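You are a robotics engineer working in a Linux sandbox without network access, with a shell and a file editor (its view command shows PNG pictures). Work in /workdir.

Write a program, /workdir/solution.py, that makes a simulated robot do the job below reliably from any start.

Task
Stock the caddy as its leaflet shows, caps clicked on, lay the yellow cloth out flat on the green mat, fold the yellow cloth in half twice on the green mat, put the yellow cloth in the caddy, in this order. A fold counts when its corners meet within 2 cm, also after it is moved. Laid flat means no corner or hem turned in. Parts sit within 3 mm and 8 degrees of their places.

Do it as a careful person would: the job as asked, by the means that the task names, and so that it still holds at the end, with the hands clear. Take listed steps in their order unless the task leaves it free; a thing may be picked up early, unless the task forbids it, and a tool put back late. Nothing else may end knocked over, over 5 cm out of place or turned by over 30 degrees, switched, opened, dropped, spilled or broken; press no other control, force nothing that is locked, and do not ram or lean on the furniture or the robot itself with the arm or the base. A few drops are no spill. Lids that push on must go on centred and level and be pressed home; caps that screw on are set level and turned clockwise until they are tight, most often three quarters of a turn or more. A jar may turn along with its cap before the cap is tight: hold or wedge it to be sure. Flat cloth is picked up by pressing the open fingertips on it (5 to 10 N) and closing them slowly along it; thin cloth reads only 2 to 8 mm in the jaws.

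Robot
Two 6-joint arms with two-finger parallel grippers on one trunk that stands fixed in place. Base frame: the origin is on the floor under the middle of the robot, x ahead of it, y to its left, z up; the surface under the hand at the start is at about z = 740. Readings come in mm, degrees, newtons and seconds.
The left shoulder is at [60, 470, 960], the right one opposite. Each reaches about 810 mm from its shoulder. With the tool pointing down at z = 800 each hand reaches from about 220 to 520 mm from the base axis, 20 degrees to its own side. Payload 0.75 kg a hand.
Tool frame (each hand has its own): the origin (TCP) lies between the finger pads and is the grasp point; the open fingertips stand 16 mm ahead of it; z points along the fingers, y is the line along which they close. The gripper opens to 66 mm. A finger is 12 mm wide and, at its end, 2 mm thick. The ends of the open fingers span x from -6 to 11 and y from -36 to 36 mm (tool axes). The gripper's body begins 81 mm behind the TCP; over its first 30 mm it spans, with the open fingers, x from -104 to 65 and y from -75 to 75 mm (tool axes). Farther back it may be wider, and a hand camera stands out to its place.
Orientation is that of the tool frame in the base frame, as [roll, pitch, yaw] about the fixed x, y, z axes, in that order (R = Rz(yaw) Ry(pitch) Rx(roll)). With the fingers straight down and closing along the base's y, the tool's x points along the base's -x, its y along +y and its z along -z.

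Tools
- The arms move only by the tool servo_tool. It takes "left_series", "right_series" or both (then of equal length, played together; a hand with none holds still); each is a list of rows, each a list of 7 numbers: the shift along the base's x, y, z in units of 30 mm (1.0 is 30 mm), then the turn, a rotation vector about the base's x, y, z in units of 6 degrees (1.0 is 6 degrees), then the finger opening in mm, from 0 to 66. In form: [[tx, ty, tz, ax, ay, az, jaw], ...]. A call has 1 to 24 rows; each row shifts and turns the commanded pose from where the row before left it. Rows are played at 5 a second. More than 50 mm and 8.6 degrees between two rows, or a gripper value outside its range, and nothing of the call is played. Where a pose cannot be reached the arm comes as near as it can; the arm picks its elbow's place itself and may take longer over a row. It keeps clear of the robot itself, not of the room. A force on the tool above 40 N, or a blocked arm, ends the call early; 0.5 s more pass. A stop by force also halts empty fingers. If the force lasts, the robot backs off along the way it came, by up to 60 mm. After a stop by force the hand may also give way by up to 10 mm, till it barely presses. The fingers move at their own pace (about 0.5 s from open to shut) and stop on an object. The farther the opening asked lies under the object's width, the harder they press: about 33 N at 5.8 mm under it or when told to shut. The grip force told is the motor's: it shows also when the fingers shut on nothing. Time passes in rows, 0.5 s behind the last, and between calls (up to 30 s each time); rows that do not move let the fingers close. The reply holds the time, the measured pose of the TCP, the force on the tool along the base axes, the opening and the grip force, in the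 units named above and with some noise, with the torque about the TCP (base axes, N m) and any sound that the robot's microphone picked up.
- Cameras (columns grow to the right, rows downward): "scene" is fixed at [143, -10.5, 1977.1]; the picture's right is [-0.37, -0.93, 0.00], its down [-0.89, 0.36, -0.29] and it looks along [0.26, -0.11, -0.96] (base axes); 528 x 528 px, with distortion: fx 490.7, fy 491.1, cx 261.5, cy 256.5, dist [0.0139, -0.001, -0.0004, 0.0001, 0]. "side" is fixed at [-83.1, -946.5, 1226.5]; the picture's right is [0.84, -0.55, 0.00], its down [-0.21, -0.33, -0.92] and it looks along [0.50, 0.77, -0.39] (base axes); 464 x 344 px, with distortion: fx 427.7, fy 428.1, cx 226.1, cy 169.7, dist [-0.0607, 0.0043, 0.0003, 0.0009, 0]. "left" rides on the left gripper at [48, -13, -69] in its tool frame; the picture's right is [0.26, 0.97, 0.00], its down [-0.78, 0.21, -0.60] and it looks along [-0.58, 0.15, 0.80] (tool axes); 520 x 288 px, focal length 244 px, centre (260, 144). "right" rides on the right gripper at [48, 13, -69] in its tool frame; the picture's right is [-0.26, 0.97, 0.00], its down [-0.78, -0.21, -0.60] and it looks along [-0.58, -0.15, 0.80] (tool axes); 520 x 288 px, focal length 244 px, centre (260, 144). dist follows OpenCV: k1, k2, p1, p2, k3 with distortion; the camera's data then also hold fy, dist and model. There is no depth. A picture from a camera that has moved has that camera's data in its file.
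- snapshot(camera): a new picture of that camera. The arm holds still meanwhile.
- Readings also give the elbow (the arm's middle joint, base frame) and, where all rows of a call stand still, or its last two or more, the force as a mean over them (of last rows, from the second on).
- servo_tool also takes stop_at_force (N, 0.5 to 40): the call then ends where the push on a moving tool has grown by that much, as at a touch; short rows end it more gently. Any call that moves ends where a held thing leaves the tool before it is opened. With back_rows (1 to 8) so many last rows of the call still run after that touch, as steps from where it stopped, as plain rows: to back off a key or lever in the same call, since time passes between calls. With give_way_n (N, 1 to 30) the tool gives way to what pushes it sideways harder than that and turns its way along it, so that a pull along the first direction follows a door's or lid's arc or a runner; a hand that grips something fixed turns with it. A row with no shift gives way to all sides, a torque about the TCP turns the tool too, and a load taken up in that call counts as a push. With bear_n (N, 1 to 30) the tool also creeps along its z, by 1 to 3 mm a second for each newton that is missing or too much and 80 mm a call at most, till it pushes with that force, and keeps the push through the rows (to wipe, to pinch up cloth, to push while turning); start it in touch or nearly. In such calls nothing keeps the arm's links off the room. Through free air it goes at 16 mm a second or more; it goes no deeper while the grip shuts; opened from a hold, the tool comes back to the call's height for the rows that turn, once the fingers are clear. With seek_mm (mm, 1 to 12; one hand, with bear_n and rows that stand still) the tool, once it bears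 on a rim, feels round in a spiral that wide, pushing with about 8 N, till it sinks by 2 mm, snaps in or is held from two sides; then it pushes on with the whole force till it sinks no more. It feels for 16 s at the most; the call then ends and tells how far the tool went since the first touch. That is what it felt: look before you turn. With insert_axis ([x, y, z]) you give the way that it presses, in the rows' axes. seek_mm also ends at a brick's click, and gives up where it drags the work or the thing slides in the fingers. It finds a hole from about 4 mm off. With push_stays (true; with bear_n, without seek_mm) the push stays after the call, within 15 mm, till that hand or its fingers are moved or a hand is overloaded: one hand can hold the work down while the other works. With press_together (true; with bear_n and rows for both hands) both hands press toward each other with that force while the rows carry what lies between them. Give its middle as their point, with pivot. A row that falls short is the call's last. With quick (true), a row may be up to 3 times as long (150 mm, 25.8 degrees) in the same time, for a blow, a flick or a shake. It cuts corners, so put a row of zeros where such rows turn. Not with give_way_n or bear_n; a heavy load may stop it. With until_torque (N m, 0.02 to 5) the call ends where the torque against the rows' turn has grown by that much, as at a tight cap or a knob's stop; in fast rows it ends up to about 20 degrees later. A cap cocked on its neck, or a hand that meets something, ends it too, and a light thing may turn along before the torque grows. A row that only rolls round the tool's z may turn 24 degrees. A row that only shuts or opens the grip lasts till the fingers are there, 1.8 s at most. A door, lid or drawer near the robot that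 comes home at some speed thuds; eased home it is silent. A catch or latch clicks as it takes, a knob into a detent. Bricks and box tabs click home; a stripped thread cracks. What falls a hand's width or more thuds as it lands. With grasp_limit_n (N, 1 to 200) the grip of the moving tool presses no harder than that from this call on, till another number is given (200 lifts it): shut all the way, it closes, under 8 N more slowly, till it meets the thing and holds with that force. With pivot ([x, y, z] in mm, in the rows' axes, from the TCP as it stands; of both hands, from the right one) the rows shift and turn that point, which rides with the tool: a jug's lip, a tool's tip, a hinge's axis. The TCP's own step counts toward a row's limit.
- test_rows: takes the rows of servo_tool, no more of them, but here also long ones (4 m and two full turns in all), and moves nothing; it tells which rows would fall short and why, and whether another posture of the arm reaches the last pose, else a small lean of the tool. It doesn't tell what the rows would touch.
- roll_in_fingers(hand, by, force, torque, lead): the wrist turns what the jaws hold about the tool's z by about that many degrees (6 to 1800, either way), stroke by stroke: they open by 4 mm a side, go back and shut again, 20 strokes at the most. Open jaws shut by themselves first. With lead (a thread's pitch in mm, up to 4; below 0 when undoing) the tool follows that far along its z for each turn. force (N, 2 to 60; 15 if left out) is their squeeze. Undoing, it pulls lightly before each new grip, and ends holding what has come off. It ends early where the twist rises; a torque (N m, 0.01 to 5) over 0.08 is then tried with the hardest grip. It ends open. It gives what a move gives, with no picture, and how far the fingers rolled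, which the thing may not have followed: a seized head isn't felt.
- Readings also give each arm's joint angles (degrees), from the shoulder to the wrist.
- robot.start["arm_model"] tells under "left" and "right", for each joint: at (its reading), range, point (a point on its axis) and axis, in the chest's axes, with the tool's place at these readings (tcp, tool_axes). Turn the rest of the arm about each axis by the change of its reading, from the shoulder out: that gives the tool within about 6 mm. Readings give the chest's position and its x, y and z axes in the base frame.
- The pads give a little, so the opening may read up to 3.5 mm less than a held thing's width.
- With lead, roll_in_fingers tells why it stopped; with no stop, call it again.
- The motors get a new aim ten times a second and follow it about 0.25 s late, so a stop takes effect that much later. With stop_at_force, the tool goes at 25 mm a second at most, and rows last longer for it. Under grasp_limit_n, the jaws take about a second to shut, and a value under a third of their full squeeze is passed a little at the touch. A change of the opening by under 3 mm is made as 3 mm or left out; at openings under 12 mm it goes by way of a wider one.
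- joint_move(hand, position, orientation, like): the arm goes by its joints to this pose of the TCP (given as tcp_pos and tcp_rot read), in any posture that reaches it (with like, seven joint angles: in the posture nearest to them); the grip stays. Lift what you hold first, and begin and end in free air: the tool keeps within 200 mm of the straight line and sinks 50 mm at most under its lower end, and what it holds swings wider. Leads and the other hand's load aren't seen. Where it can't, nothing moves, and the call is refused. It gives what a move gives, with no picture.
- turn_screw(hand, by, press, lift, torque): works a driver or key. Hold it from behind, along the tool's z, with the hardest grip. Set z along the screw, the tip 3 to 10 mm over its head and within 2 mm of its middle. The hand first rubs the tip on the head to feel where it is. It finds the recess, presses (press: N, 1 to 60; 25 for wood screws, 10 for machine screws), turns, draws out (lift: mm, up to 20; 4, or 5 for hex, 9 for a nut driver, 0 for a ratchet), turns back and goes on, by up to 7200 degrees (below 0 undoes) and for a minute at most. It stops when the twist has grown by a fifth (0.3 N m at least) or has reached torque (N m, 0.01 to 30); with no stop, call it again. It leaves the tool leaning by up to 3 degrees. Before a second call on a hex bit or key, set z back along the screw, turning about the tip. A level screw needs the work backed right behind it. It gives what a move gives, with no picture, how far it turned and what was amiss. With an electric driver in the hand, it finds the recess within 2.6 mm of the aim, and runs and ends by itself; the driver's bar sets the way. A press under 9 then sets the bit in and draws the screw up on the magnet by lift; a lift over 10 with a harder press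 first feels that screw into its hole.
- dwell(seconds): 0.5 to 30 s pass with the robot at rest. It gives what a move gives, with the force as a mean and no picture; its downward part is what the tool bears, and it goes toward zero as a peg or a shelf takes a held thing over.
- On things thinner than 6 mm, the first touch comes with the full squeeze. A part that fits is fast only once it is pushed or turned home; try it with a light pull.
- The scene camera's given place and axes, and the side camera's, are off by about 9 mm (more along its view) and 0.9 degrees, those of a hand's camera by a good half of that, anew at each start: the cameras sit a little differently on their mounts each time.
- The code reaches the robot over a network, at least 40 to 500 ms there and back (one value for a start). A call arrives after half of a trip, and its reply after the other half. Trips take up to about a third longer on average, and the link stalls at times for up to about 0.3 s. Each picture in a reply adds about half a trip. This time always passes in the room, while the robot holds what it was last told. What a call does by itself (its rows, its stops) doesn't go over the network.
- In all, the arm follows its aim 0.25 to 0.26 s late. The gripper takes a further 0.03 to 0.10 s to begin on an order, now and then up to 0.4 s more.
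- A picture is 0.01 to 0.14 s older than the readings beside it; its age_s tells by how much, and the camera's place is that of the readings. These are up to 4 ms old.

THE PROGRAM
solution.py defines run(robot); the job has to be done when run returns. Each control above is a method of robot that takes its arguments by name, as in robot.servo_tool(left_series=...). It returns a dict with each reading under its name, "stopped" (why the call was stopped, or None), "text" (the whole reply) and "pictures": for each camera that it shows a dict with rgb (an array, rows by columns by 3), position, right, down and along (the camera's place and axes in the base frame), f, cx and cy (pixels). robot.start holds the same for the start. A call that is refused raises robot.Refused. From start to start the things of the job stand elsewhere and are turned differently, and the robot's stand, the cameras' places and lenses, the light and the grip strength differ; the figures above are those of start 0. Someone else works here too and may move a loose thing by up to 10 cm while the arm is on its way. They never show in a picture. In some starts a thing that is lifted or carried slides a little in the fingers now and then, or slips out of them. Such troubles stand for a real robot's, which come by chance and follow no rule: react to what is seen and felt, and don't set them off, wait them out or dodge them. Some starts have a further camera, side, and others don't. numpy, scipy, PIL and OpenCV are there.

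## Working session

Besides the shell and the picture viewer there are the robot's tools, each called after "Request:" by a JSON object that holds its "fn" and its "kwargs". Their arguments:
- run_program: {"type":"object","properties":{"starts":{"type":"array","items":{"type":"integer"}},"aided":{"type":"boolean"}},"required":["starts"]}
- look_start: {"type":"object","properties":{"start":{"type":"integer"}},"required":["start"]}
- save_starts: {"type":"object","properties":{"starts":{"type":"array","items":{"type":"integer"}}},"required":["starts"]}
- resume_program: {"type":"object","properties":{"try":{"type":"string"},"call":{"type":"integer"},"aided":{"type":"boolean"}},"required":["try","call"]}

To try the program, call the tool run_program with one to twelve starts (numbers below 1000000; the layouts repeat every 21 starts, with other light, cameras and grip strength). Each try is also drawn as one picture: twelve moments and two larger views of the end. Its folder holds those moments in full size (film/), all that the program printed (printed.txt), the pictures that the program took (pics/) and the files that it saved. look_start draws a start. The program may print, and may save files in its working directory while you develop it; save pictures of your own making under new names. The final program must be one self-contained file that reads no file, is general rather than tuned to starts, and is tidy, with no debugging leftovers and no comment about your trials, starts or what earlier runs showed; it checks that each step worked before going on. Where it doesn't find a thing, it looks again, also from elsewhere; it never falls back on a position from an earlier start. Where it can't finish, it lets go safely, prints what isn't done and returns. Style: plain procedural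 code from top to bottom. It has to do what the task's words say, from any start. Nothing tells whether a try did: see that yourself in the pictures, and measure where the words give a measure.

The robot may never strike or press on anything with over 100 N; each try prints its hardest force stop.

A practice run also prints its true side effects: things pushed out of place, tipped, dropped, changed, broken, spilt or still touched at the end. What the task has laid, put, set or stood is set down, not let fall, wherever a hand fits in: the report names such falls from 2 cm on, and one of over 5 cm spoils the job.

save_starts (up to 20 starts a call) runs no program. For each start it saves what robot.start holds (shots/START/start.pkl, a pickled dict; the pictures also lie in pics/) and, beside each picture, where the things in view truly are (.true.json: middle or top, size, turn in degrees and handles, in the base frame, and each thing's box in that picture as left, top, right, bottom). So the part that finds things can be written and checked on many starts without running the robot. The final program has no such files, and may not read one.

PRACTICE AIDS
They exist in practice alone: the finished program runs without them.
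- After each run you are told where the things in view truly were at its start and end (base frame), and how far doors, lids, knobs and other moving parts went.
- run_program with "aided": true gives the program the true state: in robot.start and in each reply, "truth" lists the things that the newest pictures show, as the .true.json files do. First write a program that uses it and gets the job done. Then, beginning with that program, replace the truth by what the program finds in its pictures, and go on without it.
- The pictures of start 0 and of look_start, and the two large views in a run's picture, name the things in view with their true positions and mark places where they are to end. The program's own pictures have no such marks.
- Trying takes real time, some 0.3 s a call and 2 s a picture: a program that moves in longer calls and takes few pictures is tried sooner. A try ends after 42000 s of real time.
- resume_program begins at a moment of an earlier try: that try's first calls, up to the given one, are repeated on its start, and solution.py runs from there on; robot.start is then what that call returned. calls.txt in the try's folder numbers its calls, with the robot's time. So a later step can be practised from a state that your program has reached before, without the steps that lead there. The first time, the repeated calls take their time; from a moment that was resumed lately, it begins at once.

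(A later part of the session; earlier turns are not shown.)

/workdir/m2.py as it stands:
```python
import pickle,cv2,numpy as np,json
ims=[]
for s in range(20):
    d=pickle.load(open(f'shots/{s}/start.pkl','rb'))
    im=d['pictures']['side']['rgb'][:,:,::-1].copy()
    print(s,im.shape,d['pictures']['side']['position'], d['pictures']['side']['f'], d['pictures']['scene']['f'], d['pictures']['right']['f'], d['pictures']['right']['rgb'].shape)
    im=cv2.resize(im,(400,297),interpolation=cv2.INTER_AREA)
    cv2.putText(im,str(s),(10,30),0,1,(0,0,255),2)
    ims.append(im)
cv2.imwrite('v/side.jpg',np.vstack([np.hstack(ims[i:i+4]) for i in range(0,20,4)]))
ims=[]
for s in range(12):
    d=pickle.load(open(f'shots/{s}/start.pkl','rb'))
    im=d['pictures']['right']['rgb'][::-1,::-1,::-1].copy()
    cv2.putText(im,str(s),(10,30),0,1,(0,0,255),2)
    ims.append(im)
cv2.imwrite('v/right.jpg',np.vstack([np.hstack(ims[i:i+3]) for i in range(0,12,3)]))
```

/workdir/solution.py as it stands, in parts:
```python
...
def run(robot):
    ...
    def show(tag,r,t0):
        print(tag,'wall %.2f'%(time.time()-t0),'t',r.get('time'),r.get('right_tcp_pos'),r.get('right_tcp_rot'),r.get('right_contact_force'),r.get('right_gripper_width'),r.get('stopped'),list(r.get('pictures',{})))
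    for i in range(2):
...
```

```bash
cd /workdir; mkdir -p src exp
cat > devlog.py <<'E'

# ---- dev logging (not part of the final program)
import pickle as _pk
class _Log:
    def __init__(s, r):
        s._r = r; s.Refused = r.Refused; s.start = r.start; s.n = 0; s.truth = r.start.get('truth'); s.t = 0
        s._f = open('log.pkl', 'wb'); s._w('start', {}, r.start)
    def _w(s, name, kw, rep):
        _pk.dump((s.n, name, kw, rep), s._f); s._f.flush()
    def __getattr__(s, name):
        f = getattr(s._r, name)
        def g(**kw):
            rep = f(**kw); s.n += 1
            if rep.get('truth'): s.truth = rep['truth']
            s.t = rep.get('time', s.t)
            s._w(name, kw, rep)
            return rep
        return g
_run = run
def run(robot):
    import builtins
    lg = _Log(robot)
    globals()['LOG'] = lg
    globals()['print'] = lambda *a, **k: builtins.print('[%d %.0fs]' % (lg.n, lg.t), *a, flush=True, **k)
    np.set_printoptions(precision=1, suppress=True, linewidth=200)
    _run(lg)
def dbg(*a):
    print(*a)
def true(name):
    for t in LOG.truth or []:
        if name in t['name']: return t
E
cat > build.py <<'E'
import sys
s=''.join(open(f).read()+'\n' for f in sys.argv[1:])+open('/workdir/devlog.py').read()
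compile(s,'solution.py','exec')
open('/workdir/solution.py','w').write(s)
E
cat > dev.py <<'E'
import pickle,glob,numpy as np,cv2
np.set_printoptions(precision=2,suppress=True,linewidth=200)
def rundir(n):
    return glob.glob('/workdir/runs/%03d_*'%int(n))[0] if str(n).isdigit() else n
def load(n):
    out=[]
    with open(rundir(n)+'/log.pkl','rb') as f:
        while True:
            try: out.append(pickle.load(f))
            except Exception: break
    return out
def pics(n,cam=None):
    out=[];last=None
    for i,name,kw,rep in load(n):
        if 'time' in rep: last=rep
        for c,p in (rep.get('pictures') or {}).items():
            if cam is None or c in cam:
                p=dict(p);p['n']=i;p['cam']=c;p['read']=last;p['truth']=rep.get('truth');out.append(p)
    return out
def montage(ims,path,cols=3,scale=1,labels=None):
    o=[]
    h=max(i.shape[0] for i in ims);w=max(i.shape[1] for i in ims)
    for k,im in enumerate(ims):
        if im.ndim==2: im=np.dstack([im]*3)
        b=np.zeros((h,w,3),np.uint8);b[:im.shape[0],:im.shape[1]]=im
        b=cv2.resize(b,None,fx=scale,fy=scale,interpolation=cv2.INTER_CUBIC if scale>1 else cv2.INTER_AREA)
        b=np.ascontiguousarray(b[:,:,::-1])
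        if labels: cv2.putText(b,str(labels[k]),(4,18),0,0.6,(255,0,255),2)
        o.append(b)
    while len(o)%cols:o.append(np.zeros_like(o[0]))
    cv2.imwrite(path,np.vstack([np.hstack(o[i:i+cols]) for i in range(0,len(o),cols)]),[cv2.IMWRITE_JPEG_QUALITY,92])
def up(p):
    return np.ascontiguousarray(p['rgb'][::-1,::-1]) if p['cam'] in('left','right') else p['rgb'].copy()
def tr(p,name):
    for t in (p.get('truth') or []):
        if name in t['name']: return t
E
cat > exp/lib0.py <<'E'
import numpy as np, cv2
from scipy.spatial.transform import Rotation as Rot
S={}
def frame(az,tilt,roll=0):
    return (Rot.from_euler('z',az,degrees=True)*Rot.from_euler('y',-tilt,degrees=True)*Rot.from_euler('z',roll,degrees=True)).as_matrix()@np.diag([-1.,1,-1])
def pose(h):
    r=S['r']; return np.array(r[h+'_tcp_pos'],float),Rot.from_euler('xyz',r[h+'_tcp_rot'],degrees=True).as_matrix()
def init(robot):
    S['robot']=robot;S['r']=robot.start
    for h in('left','right'):
        S[h]=pose(h);S[h+'jaw']=min(66,robot.start[h+'_gripper_width'])
def rv(R): return Rot.from_matrix(R).as_rotvec(degrees=True)
def moves(goals,step=45,hold=0,**kw):
    n=1
    d={}
    for h,(p,R,jaw) in goals.items():
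        p0,R0=S[h]
        p=p0 if p is None else np.array(p,float);R=R0 if R is None else R
        if jaw is not None:S[h+'jaw']=jaw
        d[h]=(p-p0,rv(R@R0.T));S[h]=(p,R)
        n=max(n,int(np.ceil(np.linalg.norm(d[h][0])/step)),int(np.ceil(np.linalg.norm(d[h][1])/8)))
    rows={h:[list(map(float,[*(a/n/30),*(b/n/6),S[h+'jaw']]))]*n+[[0,0,0,0,0,0,S[h+'jaw']]]*hold for h,(a,b) in d.items()}
    for i in range(0,n+hold,24):
        r=S['robot'].servo_tool(**{h+'_series':rows[h][i:i+24] for h in rows},**kw);S['r']=r
        if r['stopped']:
            print('stopped',r['stopped'])
            for h in goals:S[h]=pose(h)
            break
    for k in r:
        if 'short' in k or 'sound' in k or 'heard' in k: print(k,r[k])
    return r
def move(h,p=None,R=None,jaw=None,**kw): return moves({h:(p,R,jaw)},**kw)
def snap(c): return S['robot'].snapshot(camera=c)['pictures'][c]
def show(h,tag=''):
    p,R=pose(h);r=S['r']
    print(tag,h,p,'err',p-S[h][0],rv(R@S[h][1].T),'F',r[h+'_contact_force'],'w',r[h+'_gripper_width'],r[h+'_grasp_force'])
E
cat > exp/e1.py <<'E'
def run(robot):
    init(robot)
    c=np.array(true('white cleaning caddy')['centre'])
    y=c[1]
    move('left',[330,330,1000],frame(-20,0))
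    for p,az,t in [((400,y,1000),0,0),((450,y,920),0,0),((450,y,920),30,0),((450,y-30,920),-30,0),((520,y,860),0,0),((540,y+30,830),20,10),((540,y-30,830),10,10),((560,y,880),20,20),((560,y,850),20,35),((520,y+50,900),40,20),((480,y,1000),20,-20),((560,y,950),10,45),((430,y+100,960),-30,0)]:
        move('right',p,frame(az,t));show('right');snap('right')
    for j in (40,20,0):
        move('right',jaw=j,hold=2);show('right');snap('right')
    move('right',[300,-450,1050],frame(0,0),jaw=66)
    for p,az,t in [((380,y+220,1000),-60,0),((440,y+200,950),-60,15),((480,y+200,900),-50,30),((350,y+200,950),-30,10),((450,y+250,900),-90,20)]:
        move('left',p,frame(az,t));show('left');snap('left')
    snap('scene')
E
python3 build.py exp/lib0.py exp/e1.py
```

```text
(no output)
```

Request:
{"fn": "run_program", "kwargs": {"starts": [1,2,3,4], "aided": true}}

```text
start 1: the program ran to its end; ended at 48 s after 45 calls; force stops 0; side effects: none; picture: runs/003_start1/film.png
truly, at the start (base frame, mm): blue spray bottle middle [412.0, -444.0, 793.0], turned 9.0 degrees; swab tube middle [510.0, -413.0, 781.0], turned 136.0 degrees; yellow dusting brush middle [323.0, -205.0, 785.0], turned -73.0 degrees; red air puffer middle [404.0, 41.0, 796.0], turned -85.0 degrees; orange spray cap middle [329.0, -28.0, 752.0], turned -75.0 degrees; green swab lid middle [328.0, -149.0, 748.0], turned 165.0 degrees; yellow cloth middle [509.0, -32.0, 756.0], its own corners [[458.0, 3.0, 741.0], [438.0, -77.0, 749.0], [621.0, -75.0, 741.0], [522.0, 33.0, 741.0]], 27% lying open; green mat top [574.0, 16.0, 740.0], turned -90.0 degrees; caddy top [471.0, -260.0, 744.0], turned -90.0 degrees; white cleaning caddy middle [500.0, -260.0, 754.0], turned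 -90.0 degrees
truly, at the end (base frame, mm): blue spray bottle middle [412.0, -444.0, 793.0], turned 9.0 degrees; swab tube middle [510.0, -413.0, 781.0], turned 136.0 degrees; yellow dusting brush middle [323.0, -205.0, 785.0], turned -73.0 degrees; red air puffer middle [404.0, 41.0, 796.0], turned -85.0 degrees; orange spray cap middle [329.0, -28.0, 752.0], turned -75.0 degrees; green swab lid middle [328.0, -149.0, 748.0], turned 165.0 degrees; yellow cloth middle [509.0, -32.0, 756.0], its own corners [[458.0, 3.0, 741.0], [438.0, -77.0, 749.0], [621.0, -75.0, 741.0], [522.0, 33.0, 741.0]], 27% lying open; green mat top [574.0, 16.0, 740.0], turned -90.0 degrees; caddy top [471.0, -260.0, 744.0], turned -90.0 degrees; brass thumb nut middle [357.0, -570.0, 750.0], turned -90.0 degrees; burnt processor middle [262.0, -583.0, 755.0], turned -90.0 degrees; pink chip rest middle [262.0, -583.0, 746.0], turned -90.0 degrees; brass thumb nut middle [357.0, -626.0, 750.0], turned -90.0 degrees; white cleaning caddy middle [500.0, -260.0, 754.0], turned -90.0 degrees; finned aluminium block middle [447.0, -598.0, 757.0], turned -86.0 degrees; caddy leaflet middle [750.0, -194.0, 873.0], turned -90.0 degrees
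[2 3s]  right [ 396.5 -261.6 1006.5] err [-3.5 -1.6  6.5] [ 0.2 -0.4  0. ] F [0.0, 0.9, 3.8] w 66.1 0.0
[4 5s]  right [ 446.2 -264.6  922.2] err [-3.8 -4.6  2.2] [-0.1  0.5 -0.1] F [-8.8, -3.9, -0.8] w 66.1 0.1
[6 7s]  right [ 447.1 -262.3  921.2] err [-2.9 -2.3  1.2] [ 0.5  0.4 -0.2] F [-6.9, -4.0, -0.3] w 66.1 0.1
[8 10s]  right [ 446.7 -290.5  913.3] err [-3.3 -0.5 -6.7] [-0.6  0.7  0.6] F [3.6, 2.3, -3.3] w 66.1 0.0
[10 12s]  right [ 514.3 -260.2  860.1] err [-5.7 -0.2  0.1] [ 0.3  0.3 -0. ] F [-10.8, -4.2, -0.5] w 66.1 0.0
[12 14s]  right [ 538.2 -231.1  832.6] err [-1.8 -1.1  2.6] [ 0.5  0.4 -0.3] F [-0.6, -0.4, 3.4] w 66.1 0.1
[14 15s]  right [ 537.1 -292.7  817. ] err [ -2.9  -2.7 -13. ] [-0.   1.3  0. ] F [12.9, 5.4, -3.9] w 66.1 0.2
[16 16s]  right [ 553.9 -268.5  859.5] err [ -6.1  -8.5 -20.5] [-0.4  2.4 -0.2] F [2.2, 1.9, -3.9] w 66.1 0.1
[18 18s]  right [ 555.2 -264.1  837.2] err [ -4.8  -4.1 -12.8] [-0.1  1.5  0.3] F [10.7, 3.5, -5.0] w 66.1 0.1
[20 20s]  right [ 514.7 -214.6  884.9] err [ -5.3  -4.6 -15.1] [-0.2  1.7  0.1] F [-1.0, 0.4, -5.3] w 66.1 0.1
[22 22s]  right [ 478.9 -261.4  999.9] err [-1.1 -1.4 -0.1] [ 0.5 -0.  -0.2] F [-14.7, -7.1, -4.6] w 66.1 0.0
[24 26s]  right [ 559.2 -263.5  939. ] err [ -0.8  -3.5 -11. ] [-0.2  1.4 -0. ] F [11.1, 4.9, -1.7] w 66.1 0.0
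[26 28s]  right [ 427.5 -163.1  960.7] err [-2.5 -3.1  0.7] [-0.4 -0.3  0.2] F [-8.9, -8.2, -2.9] w 66.1 0.0
[28 30s]  right [ 427.6 -162.7  960.4] err [-2.4 -2.7  0.4] [-0.5 -0.3  0.1] F [-4.4, -4.3, -0.8] w 39.9 0.0
[30 32s]  right [ 427.6 -162.6  960.4] err [-2.4 -2.6  0.4] [-0.5 -0.3  0.1] F [-3.1, -3.4, -0.1] w 19.9 0.0
[32 34s]  right [ 427.6 -162.5  960.2] err [-2.4 -2.5  0.2] [-0.5 -0.3  0.1] F [-3.6, -2.7, 0.0] w 0.0 25.5
[35 39s]  left [372.2   9.  999.1] err [-7.8 49.  -0.9] [-0.7  0.9  5.4] F [-5.3, 6.9, 0.1] w 66.1 0.0
[37 41s]  left [432.5 -10.6 933.8] err [ -7.5  49.4 -16.2] [0.2 2.8 5.1] F [16.2, -21.4, 1.9] w 66.1 0.0
[39 43s]  left [470.4 -10.6 881.3] err [ -9.6  49.4 -18.7] [-0.5  3.9  3.8] F [13.6, -16.0, -2.7] w 66.1 0.0
[41 45s]  left [342.4 -10.  933.6] err [ -7.6  50.  -16.4] [0.3 1.3 4.5] F [1.8, -2.5, -5.1] w 66.1 0.1
[43 48s]  left [440.8  39.8 899.5] err [-9.2 49.8 -0.5] [0.2 3.2 4.8] F [-11.0, 11.6, -1.0] w 66.1 0.1

start 2: the program ran to its end; ended at 44 s after 45 calls; force stops 0; side effects: none; picture: runs/003_start2/film.png
truly, at the start (base frame, mm): blue spray bottle middle [427.0, 68.0, 793.0], turned 163.0 degrees; swab tube middle [472.0, -370.0, 781.0], turned -32.0 degrees; yellow dusting brush middle [280.0, -174.0, 785.0], turned -78.0 degrees; red air puffer middle [368.0, -4.0, 796.0], turned 71.0 degrees; orange spray cap middle [292.0, -382.0, 752.0], turned -180.0 degrees; green swab lid middle [316.0, -304.0, 748.0], turned 39.0 degrees; yellow cloth middle [538.0, 10.0, 758.0], its own corners [[502.0, 43.0, 741.0], [480.0, -34.0, 747.0], [645.0, -58.0, 741.0], [556.0, 65.0, 741.0]], 24% lying open; green mat top [574.0, 65.0, 740.0], turned -90.0 degrees; caddy top [471.0, -210.0, 744.0],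 turned -90.0 degrees; white cleaning caddy middle [500.0, -210.0, 754.0], turned -90.0 degrees
truly, at the end (base frame, mm): blue spray bottle middle [427.0, 68.0, 793.0], turned 163.0 degrees; swab tube middle [472.0, -370.0, 781.0], turned -32.0 degrees; yellow dusting brush middle [280.0, -174.0, 785.0], turned -78.0 degrees; red air puffer middle [368.0, -4.0, 796.0], turned 71.0 degrees; orange spray cap middle [292.0, -382.0, 752.0], turned -180.0 degrees; green swab lid middle [316.0, -304.0, 748.0], turned 39.0 degrees; yellow cloth middle [538.0, 10.0, 758.0], its own corners [[502.0, 43.0, 741.0], [480.0, -34.0, 747.0], [645.0, -58.0, 741.0], [556.0, 65.0, 741.0]], 24% lying open; green mat top [574.0, 65.0, 740.0], turned -90.0 degrees; caddy top [471.0, -210.0, 744.0], turned -90.0 degrees; burnt processor middle [262.0, -533.0, 755.0], turned -90.0 degrees; brass thumb nut middle [357.0, -520.0, 750.0], turned -90.0 degrees; white cleaning caddy middle [500.0, -210.0, 754.0], turned -90.0 degrees; pink chip rest middle [262.0, -533.0, 746.0], turned -90.0 degrees; brass thumb nut middle [357.0, -576.0, 750.0], turned -90.0 degrees; finned aluminium block middle [447.0, -548.0, 757.0], turned -86.0 degrees; caddy leaflet middle [767.0, -165.0, 873.0], turned -94.0 degrees
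[2 4s]  right [ 400.1 -212.6 1006.7] err [ 0.1 -2.6  6.7] [ 0.6 -0.2 -0.3] F [0.5, 0.6, 3.2] w 66.0 0.0
[4 5s]  right [ 444.4 -213.3  922.7] err [-5.6 -3.3  2.7] [ 0.2  0.6 -0.1] F [-7.3, -4.0, 0.1] w 66.0 0.1
[6 7s]  right [ 446.8 -211.5  921.2] err [-3.2 -1.5  1.2] [0.8 0.9 0.1] F [-9.3, -5.1, -1.3] w 66.0 0.1
[8 9s]  right [ 448.3 -240.7  912.8] err [-1.7 -0.7 -7.2] [-0.6  0.8  0.2] F [11.8, 6.9, -0.7] w 66.0 0.1
[10 11s]  right [ 513.3 -211.5  860.3] err [-6.7 -1.5  0.3] [ 0.3  0.4 -0.3] F [-11.2, -5.7, 0.2] w 66.0 0.0
[12 12s]  right [ 537.5 -181.5  833.1] err [-2.5 -1.5  3.1] [ 1.1  0.5 -0.3] F [1.7, 0.2, 3.4] w 66.0 0.1
[14 14s]  right [ 536.5 -243.4  816.6] err [ -3.5  -3.4 -13.4] [0.3 1.9 0.3] F [13.1, 6.3, -5.2] w 66.0 0.0
[16 15s]  right [ 553.7 -214.3  861.1] err [ -6.3  -4.3 -18.9] [-0.5  2.7 -0.1] F [2.6, 1.0, -4.9] w 66.0 0.1
[18 17s]  right [ 557.1 -214.   836.3] err [ -2.9  -4.  -13.7] [-0.1  1.9  0.4] F [10.6, 5.5, -4.6] w 66.0 0.0
[20 18s]  right [ 516.4 -162.8  889.6] err [ -3.6  -2.8 -10.4] [0.2 1.4 0.2] F [-4.8, -3.1, -2.4] w 66.0 0.0
[22 21s]  right [ 479.2 -209.4  998.2] err [-0.8  0.6 -1.8] [ 1.  -0.1 -0.3] F [-5.1, -3.1, -2.4] w 66.0 0.0
[24 24s]  right [ 559.2 -212.4  937.9] err [ -0.8  -2.4 -12.1] [-0.1  1.7  0.1] F [10.2, 6.6, -3.1] w 66.0 0.1
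[26 26s]  right [ 430.1 -113.7  958.7] err [ 0.1 -3.7 -1.3] [-0.2 -0.6  0.2] F [-9.1, -10.3, -2.8] w 66.0 0.0
[28 28s]  right [ 429.8 -113.1  958.9] err [-0.2 -3.1 -1.1] [-0.1 -0.3  0.2] F [-7.3, -6.6, -0.9] w 40.0 0.1
[30 29s]  right [ 429.9 -112.6  958.1] err [-0.1 -2.6 -1.9] [-0.3 -0.1  0.2] F [-10.4, -9.8, -2.5] w 20.1 0.1
[32 31s]  right [ 430.6 -112.2  957.7] err [ 0.6 -2.2 -2.3] [-0.2 -0.3  0.2] F [3.8, 4.1, 2.6] w 0.0 26.2
[35 36s]  left [ 379.8   17.  1000.4] err [-0.2  7.   0.4] [-0.4  1.2  1. ] F [-3.5, 5.8, -0.3] w 66.0 0.1
[37 38s]  left [438.2  -0.7 931.4] err [ -1.8   9.3 -18.6] [1.3 2.3 0.9] F [16.5, -19.5, 0.7] w 66.0 0.1
[39 39s]  left [474.9  -2.  880. ] err [ -5.1   8.  -20. ] [ 0.9  2.4 -0.2] F [12.8, -14.3, -2.2] w 66.0 0.0
[41 41s]  left [344.9  -1.2 931.7] err [ -5.1   8.8 -18.3] [1.2 1.3 0.3] F [1.4, -2.3, -5.6] w 66.0 0.1
[43 43s]  left [446.6  51.8 898.7] err [-3.4 11.8 -1.3] [0.4 1.8 0.7] F [-11.0, 9.6, -0.3] w 66.0 0.0

start 3: the program ran to its end; ended at 44 s after 45 calls; force stops 0; side effects: none; picture: runs/003_start3/film.png
truly, at the start (base frame, mm): blue spray bottle middle [374.0, -201.0, 793.0], turned 73.0 degrees; swab tube middle [353.0, -400.0, 781.0], turned -75.0 degrees; yellow dusting brush middle [367.0, -288.0, 785.0], turned -96.0 degrees; red air puffer middle [504.0, -71.0, 796.0], turned 70.0 degrees; orange spray cap middle [372.0, 80.0, 752.0], turned 139.0 degrees; green swab lid middle [482.0, -410.0, 748.0], turned -130.0 degrees; yellow cloth middle [565.0, 8.0, 758.0], its own corners [[520.0, 42.0, 741.0], [475.0, -22.0, 754.0], [668.0, -53.0, 741.0], [560.0, 66.0, 755.0]], 27% lying open; green mat top [624.0, 15.0, 740.0], turned -90.0 degrees; caddy top [521.0, -260.0, 744.0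], turned -90.0 degrees; white cleaning caddy middle [550.0, -260.0, 754.0], turned -90.0 degrees
truly, at the end (base frame, mm): blue spray bottle middle [374.0, -201.0, 793.0], turned 73.0 degrees; swab tube middle [353.0, -400.0, 781.0], turned -75.0 degrees; yellow dusting brush middle [367.0, -288.0, 785.0], turned -96.0 degrees; red air puffer middle [504.0, -71.0, 796.0], turned 70.0 degrees; orange spray cap middle [372.0, 80.0, 752.0], turned 139.0 degrees; green swab lid middle [482.0, -410.0, 748.0], turned -130.0 degrees; yellow cloth middle [565.0, 8.0, 758.0], its own corners [[520.0, 42.0, 741.0], [475.0, -22.0, 754.0], [668.0, -53.0, 741.0], [560.0, 66.0, 755.0]], 27% lying open; green mat top [624.0, 15.0, 740.0], turned -90.0 degrees; caddy top [521.0, -260.0, 744.0], turned -90.0 degrees; burnt processor middle [312.0, -583.0, 755.0], turned -90.0 degrees; pink chip rest middle [312.0, -583.0, 746.0], turned -90.0 degrees; brass thumb nut middle [407.0, -570.0, 750.0], turned -90.0 degrees; brass thumb nut middle [407.0, -626.0, 750.0], turned -90.0 degrees; white cleaning caddy middle [550.0, -260.0, 754.0], turned -90.0 degrees; finned aluminium block middle [497.0, -598.0, 757.0], turned -86.0 degrees; black clamp bar middle [307.0, -768.0, 744.0], turned -88.0 degrees
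[2 3s]  right [ 404.3 -262.3  999.1] err [ 4.3 -2.3 -0.9] [-0.4  1.  -0.1] F [9.4, 6.4, 1.9] w 66.0 0.0
[4 5s]  right [ 446.6 -262.   922.8] err [-3.4 -2.   2.8] [ 0.   0.3 -0.1] F [-8.3, -5.2, 0.0] w 66.0 0.1
[6 6s]  right [ 447.8 -261.   922.2] err [-2.2 -1.   2.2] [ 0.5  0.5 -0. ] F [-3.4, -0.7, 0.7] w 66.0 0.1
[8 9s]  right [ 450.  -290.4  915.2] err [ 0.  -0.4 -4.8] [-0.3  0.7  0.4] F [11.7, 5.1, -0.6] w 66.0 0.2
[10 11s]  right [ 516.1 -260.1  859.1] err [-3.9 -0.1 -0.9] [ 0.4  0.3 -0.1] F [-11.3, -4.9, 0.0] w 66.0 0.1
[12 12s]  right [ 537.9 -230.8  835.1] err [-2.1 -0.8  5.1] [ 0.6  0.4 -0.3] F [1.3, 1.5, 3.9] w 66.0 0.1
[14 14s]  right [ 535.8 -291.3  821.7] err [-4.2 -1.3 -8.3] [0.3 1.5 0.3] F [13.4, 4.6, -3.7] w 66.0 0.0
[16 15s]  right [ 554.6 -263.2  864.7] err [ -5.4  -3.2 -15.3] [-0.3  2.4  0.3] F [3.2, 1.1, -4.6] w 66.0 0.1
[18 16s]  right [ 557.4 -261.7  840.8] err [-2.6 -1.7 -9.2] [0.2 1.4 0.4] F [9.9, 3.9, -4.6] w 66.0 0.1
[20 18s]  right [ 517.2 -210.5  889. ] err [ -2.8  -0.5 -11. ] [-0.   1.8  0.2] F [-2.5, -1.3, -4.3] w 66.0 0.2
[22 20s]  right [ 479.  -260.3 1001.3] err [-1.  -0.3  1.3] [ 0.7  0.1 -0.1] F [-16.3, -7.9, -5.8] w 66.0 0.1
[24 23s]  right [ 559.2 -261.8  941.4] err [-0.8 -1.8 -8.6] [ 0.2  1.5 -0.2] F [10.5, 4.7, -2.2] w 66.0 0.1
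[26 26s]  right [ 428.  -160.9  961.2] err [-2.  -0.9  1.2] [-0.3 -0.5  0.2] F [-9.1, -8.7, -3.0] w 66.0 0.2
[28 28s]  right [ 427.5 -160.7  961.5] err [-2.5 -0.7  1.5] [-0.3 -0.3  0.1] F [-7.7, -6.5, -2.4] w 40.0 0.0
[30 29s]  right [ 427.7 -160.7  961.6] err [-2.3 -0.7  1.6] [-0.3 -0.3  0.1] F [-7.5, -6.2, -3.1] w 20.1 0.1
[32 31s]  right [ 427.8 -160.5  961.7] err [-2.2 -0.5  1.7] [-0.3 -0.4  0.1] F [-3.9, -2.9, 1.3] w 0.0 25.6
[35 36s]  left [ 373.4   13.3 1001.5] err [-6.6 53.3  1.5] [-0.2  1.   5.9] F [-3.0, 3.8, 0.2] w 66.0 0.0
[37 38s]  left [432.3  -6.1 932.3] err [ -7.7  53.9 -17.7] [0.9 3.  5.3] F [16.7, -19.8, 2.0] w 66.0 0.1
[39 40s]  left [467.8  -6.2 880.6] err [-12.2  53.8 -19.4] [-0.5  3.8  4.4] F [14.0, -15.0, -1.5] w 66.0 0.0
[41 41s]  left [339.6  -7.2 930.5] err [-10.4  52.8 -19.5] [0.3 1.4 4.7] F [1.1, -1.2, -5.5] w 66.0 0.1
[43 44s]  left [440.4  44.5 897.6] err [-9.6 54.5 -2.4] [0.3 3.3 5. ] F [-11.7, 10.1, -1.3] w 66.0 0.1

start 4: the program ran to its end; ended at 54 s after 45 calls; force stops 0; side effects: none; picture: runs/003_start4/film.png
truly, at the start (base frame, mm): blue spray bottle middle [310.0, -376.0, 793.0], turned -63.0 degrees; swab tube middle [397.0, -416.0, 781.0], turned -2.0 degrees; yellow dusting brush middle [303.0, -288.0, 785.0], turned -66.0 degrees; red air puffer middle [411.0, -2.0, 796.0], turned -20.0 degrees; orange spray cap middle [307.0, -137.0, 752.0], turned -124.0 degrees; green swab lid middle [477.0, -122.0, 748.0], turned -169.0 degrees; yellow cloth middle [511.0, -10.0, 758.0], its own corners [[455.0, 13.0, 743.0], [451.0, -64.0, 746.0], [619.0, -69.0, 741.0], [525.0, 52.0, 741.0]], 24% lying open; green mat top [574.0, 15.0, 740.0], turned -90.0 degrees; caddy top [471.0, -260.0,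 744.0], turned -90.0 degrees; white cleaning caddy middle [500.0, -260.0, 754.0], turned -90.0 degrees
truly, at the end (base frame, mm): blue spray bottle middle [310.0, -376.0, 793.0], turned -63.0 degrees; swab tube middle [397.0, -416.0, 781.0], turned -2.0 degrees; yellow dusting brush middle [303.0, -288.0, 785.0], turned -66.0 degrees; red air puffer middle [411.0, -2.0, 796.0], turned -20.0 degrees; orange spray cap middle [307.0, -137.0, 752.0], turned -124.0 degrees; green swab lid middle [477.0, -122.0, 748.0], turned -169.0 degrees; yellow cloth middle [511.0, -10.0, 758.0], its own corners [[455.0, 13.0, 743.0], [451.0, -64.0, 746.0], [619.0, -69.0, 741.0], [525.0, 52.0, 741.0]], 24% lying open; green mat top [574.0, 15.0, 740.0], turned -90.0 degrees; caddy top [471.0, -260.0, 744.0], turned -90.0 degrees; brass thumb nut middle [357.0, -570.0, 750.0], turned -90.0 degrees; burnt processor middle [262.0, -583.0, 755.0], turned -90.0 degrees; pink chip rest middle [262.0, -583.0, 746.0], turned -90.0 degrees; white cleaning caddy middle [500.0, -260.0, 754.0], turned -90.0 degrees; brass thumb nut middle [357.0, -626.0, 750.0], turned -90.0 degrees; finned aluminium block middle [447.0, -598.0, 757.0], turned -86.0 degrees; caddy leaflet middle [774.0, -210.0, 873.0], turned -90.0 degrees
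[2 3s]  right [ 401.8 -259.9  996.6] err [ 1.8  0.1 -3.4] [-0.1  0.7 -0.3] F [10.7, 5.9, 2.1] w 66.1 0.0
[4 5s]  right [ 445.2 -261.8  919.1] err [-4.8 -1.8 -0.9] [ 0.2  0.4 -0.1] F [-8.0, -4.0, 0.1] w 66.1 0.0
[6 8s]  right [ 447.4 -260.5  920. ] err [-2.6 -0.5  0. ] [ 0.6  0.7 -0.3] F [-3.6, -0.6, 1.1] w 66.1 0.1
[8 11s]  right [ 448.8 -289.3  914.4] err [-1.2  0.7 -5.6] [-0.2  0.6  0.4] F [11.3, 4.5, -0.3] w 66.1 0.1
[10 13s]  right [ 514.5 -260.7  859. ] err [-5.5 -0.7 -1. ] [ 0.4  0.3 -0.2] F [-10.6, -4.2, 0.8] w 66.1 0.1
[12 15s]  right [ 538.5 -230.6  832.2] err [-1.5 -0.6  2.2] [0.7 0.1 0. ] F [0.2, 0.8, 3.3] w 66.1 0.1
[14 17s]  right [ 535.1 -291.9  819.2] err [ -4.9  -1.9 -10.8] [ 0.2  1.7 -0. ] F [11.7, 4.3, -3.5] w 66.1 0.1
[16 19s]  right [ 552.  -263.   862.5] err [ -8.   -3.  -17.5] [-0.3  2.5 -0. ] F [1.7, 0.0, -4.8] w 66.1 0.0
[18 20s]  right [ 555.5 -261.5  837.3] err [ -4.5  -1.5 -12.7] [0.1 2.1 0.6] F [10.6, 4.9, -5.3] w 66.1 0.1
[20 23s]  right [ 514.2 -211.9  890.2] err [-5.8 -1.9 -9.8] [0.  1.7 0.3] F [-1.4, -1.1, -3.8] w 66.1 0.0
[22 25s]  right [ 478.9 -260.9  999. ] err [-1.1 -0.9 -1. ] [ 0.7  0.1 -0.1] F [-14.2, -6.9, -4.6] w 66.1 0.0
[24 28s]  right [ 559.1 -261.9  939.3] err [ -0.9  -1.9 -10.7] [-0.   1.8  0.1] F [9.8, 4.8, -2.3] w 66.1 0.0
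[26 32s]  right [ 428.7 -161.9  958.8] err [-1.3 -1.9 -1.2] [-0.2 -0.4  0.1] F [-8.7, -7.3, -3.1] w 66.1 0.0
[28 34s]  right [ 429.  -161.1  958.9] err [-1.  -1.1 -1.1] [-0.2 -0.3 -0. ] F [-5.1, -4.6, -0.2] w 39.9 0.0
[30 36s]  right [ 429.1 -161.   958.6] err [-0.9 -1.  -1.4] [-0.3 -0.2 -0. ] F [-8.9, -8.1, -3.9] w 19.9 0.1
[32 38s]  right [ 428.8 -160.5  958.8] err [-1.2 -0.5 -1.2] [-0.3 -0.1 -0. ] F [-1.9, -2.0, -0.7] w 0.0 20.9
[35 44s]  left [ 373.4   13.2 1002. ] err [-6.6 53.2  2. ] [-0.2  0.8  5.6] F [-3.0, 5.6, -0.2] w 66.1 0.1
[37 46s]  left [433.8  -3.4 933.3] err [ -6.2  56.6 -16.7] [0.6 3.1 5.4] F [15.4, -18.7, 0.5] w 66.1 0.0
[39 48s]  left [469.8  -6.2 880.8] err [-10.2  53.8 -19.2] [-0.5  4.2  4.3] F [13.2, -15.0, -2.3] w 66.1 0.1
[41 50s]  left [342.6  -6.2 931.9] err [ -7.4  53.8 -18.1] [0.6 1.3 4.9] F [1.0, -1.7, -4.8] w 66.1 0.1
[43 53s]  left [442.6  44.6 899.6] err [-7.4 54.6 -0.4] [0.1 3.3 5.3] F [-9.4, 8.7, -0.9] w 66.1 0.1
```

```bash
cd /workdir; ls -la --time-style=full-iso runs/003_start*/solution.py runs/003_start*/log.pkl | awk '{print $7,$9}'; python3 -c "
from dev import *
L=load('runs/003_start1')
for i,name,kw,rep in L:
    if i in (1,34,35): print(i,name,{k:(v[0],len(v)) for k,v in kw.items()},{k:v for k,v in rep.items() if k not in('text','truth','pictures') and ('left' in k or 'right' not in k or 'tcp' in k)})
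P=pics('runs/003_start1',['right','left'])[2:]
montage([up(p) for p in P[:18]],'v/a.jpg',3,labels=[p['n'] for p in P])
"
```

```text
13:57:36.675638373 runs/003_start1/log.pkl
13:55:23.371139302 runs/003_start1/solution.py
13:57:24.927637944 runs/003_start2/log.pkl
13:55:21.709408661 runs/003_start2/solution.py
13:57:28.915638090 runs/003_start3/log.pkl
13:55:23.246914699 runs/003_start3/solution.py
13:57:43.255638614 runs/003_start4/log.pkl
13:55:19.951633376 runs/003_start4/solution.py
1 servo_tool {'left_series': ([-0.0638888888888889, 1.353888888888889, -0.013333333333333206, -0.02492416072396159, -0.01257356112386767, -0.5498696275625711, 66.0], 6)} {'stopped': None, 'time': 1.9, 'left_tcp_pos': [331.4, 328.5, 1001.9], 'left_tcp_rot': [-179.2, -0.5, 160.2], 'left_contact_force': [9.7, -4.0, 2.2], 'left_ft_torque': [0.18, 0.2, -0.02], 'left_gripper_width': 66.1, 'left_grasp_force': 0.1, 'left_joint angles': [26.9, -8.5, 0.0, 110.8, 0.9, 78.2, 6.9], 'left_elbow': [72.8, 463.0, 1266.1], 'right_tcp_pos': [355.0, -219.8, 1058.5], 'right_tcp_rot': [-179.4, -0.6, -179.9], "left joints allow a turn about the tool's z of": [180.0, -160.0], 'chest position': [0.1, -0.0, 960.0], 'chest axes': [[1.0, 0.0, 0.0], [0.0, 1.0, 0.0], [0.0, 0.0, 1.0]]}
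34 servo_tool {'right_series': ([-0.5416666666666666, -1.2083333333333333, 0.375, 0.0, 0.0, 0.6249999999999999, 66.0], 8)} {'stopped': None, 'time': 36.8, 'left_tcp_pos': [329.7, 329.3, 1002.2], 'left_tcp_rot': [-179.0, -0.3, 160.2], 'left_contact_force': [2.1, -1.1, -0.6], 'left_ft_torque': [0.04, 0.05, 0.01], 'left_gripper_width': 66.1, 'left_grasp_force': 0.0, 'left_joint angles': [26.9, -9.0, 0.0, 111.3, 1.0, 78.0, 6.8], 'left_elbow': [71.0, 464.9, 1266.1], 'right_tcp_pos': [305.4, -451.5, 1049.3], 'right_tcp_rot': [179.5, 0.3, 179.7], 'chest position': [0.1, -0.0, 960.0], 'chest axes': [[1.0, 0.0, 0.0], [0.0, 1.0, 0.0], [0.0, 0.0, 1.0]]}
35 servo_tool {'left_series': ([0.18518518518518517, -1.3703703703703705, 0.0, 0.0, 0.0, -0.7407407407407408, 66.0], 9)} {'stopped': None, 'time': 39.3, 'left_tcp_pos': [372.2, 9.0, 999.1], 'left_tcp_rot': [-178.9, 0.1, 125.4], 'left_contact_force': [-5.3, 6.9, 0.1], 'left_ft_torque': [-0.06, -0.13, 0.01], 'left_gripper_width': 66.1, 'left_grasp_force': 0.0, 'left_joint angles': [55.5, 53.6, 0.0, 15.2, 1.1, 111.1, 1.3], 'left_elbow': [217.1, 242.0, 1090.0], 'left hand out of reach, approached as far as the arm can': 'row 8 (row 8: the arm is stretched; short by 7.0 mm and 1.0 degrees)', 'right_tcp_pos': [304.3, -451.3, 1048.9], 'right_tcp_rot': [179.5, 0.2, 179.7], "left joints allow a turn about the tool's z of": [170.0, -170.0], 'chest position': [0.1, -0.0, 960.0], 'chest axes': [[1.0, 0.0, 0.0], [0.0, 1.0, 0.0], [0.0, 0.0, 1.0]]}
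```

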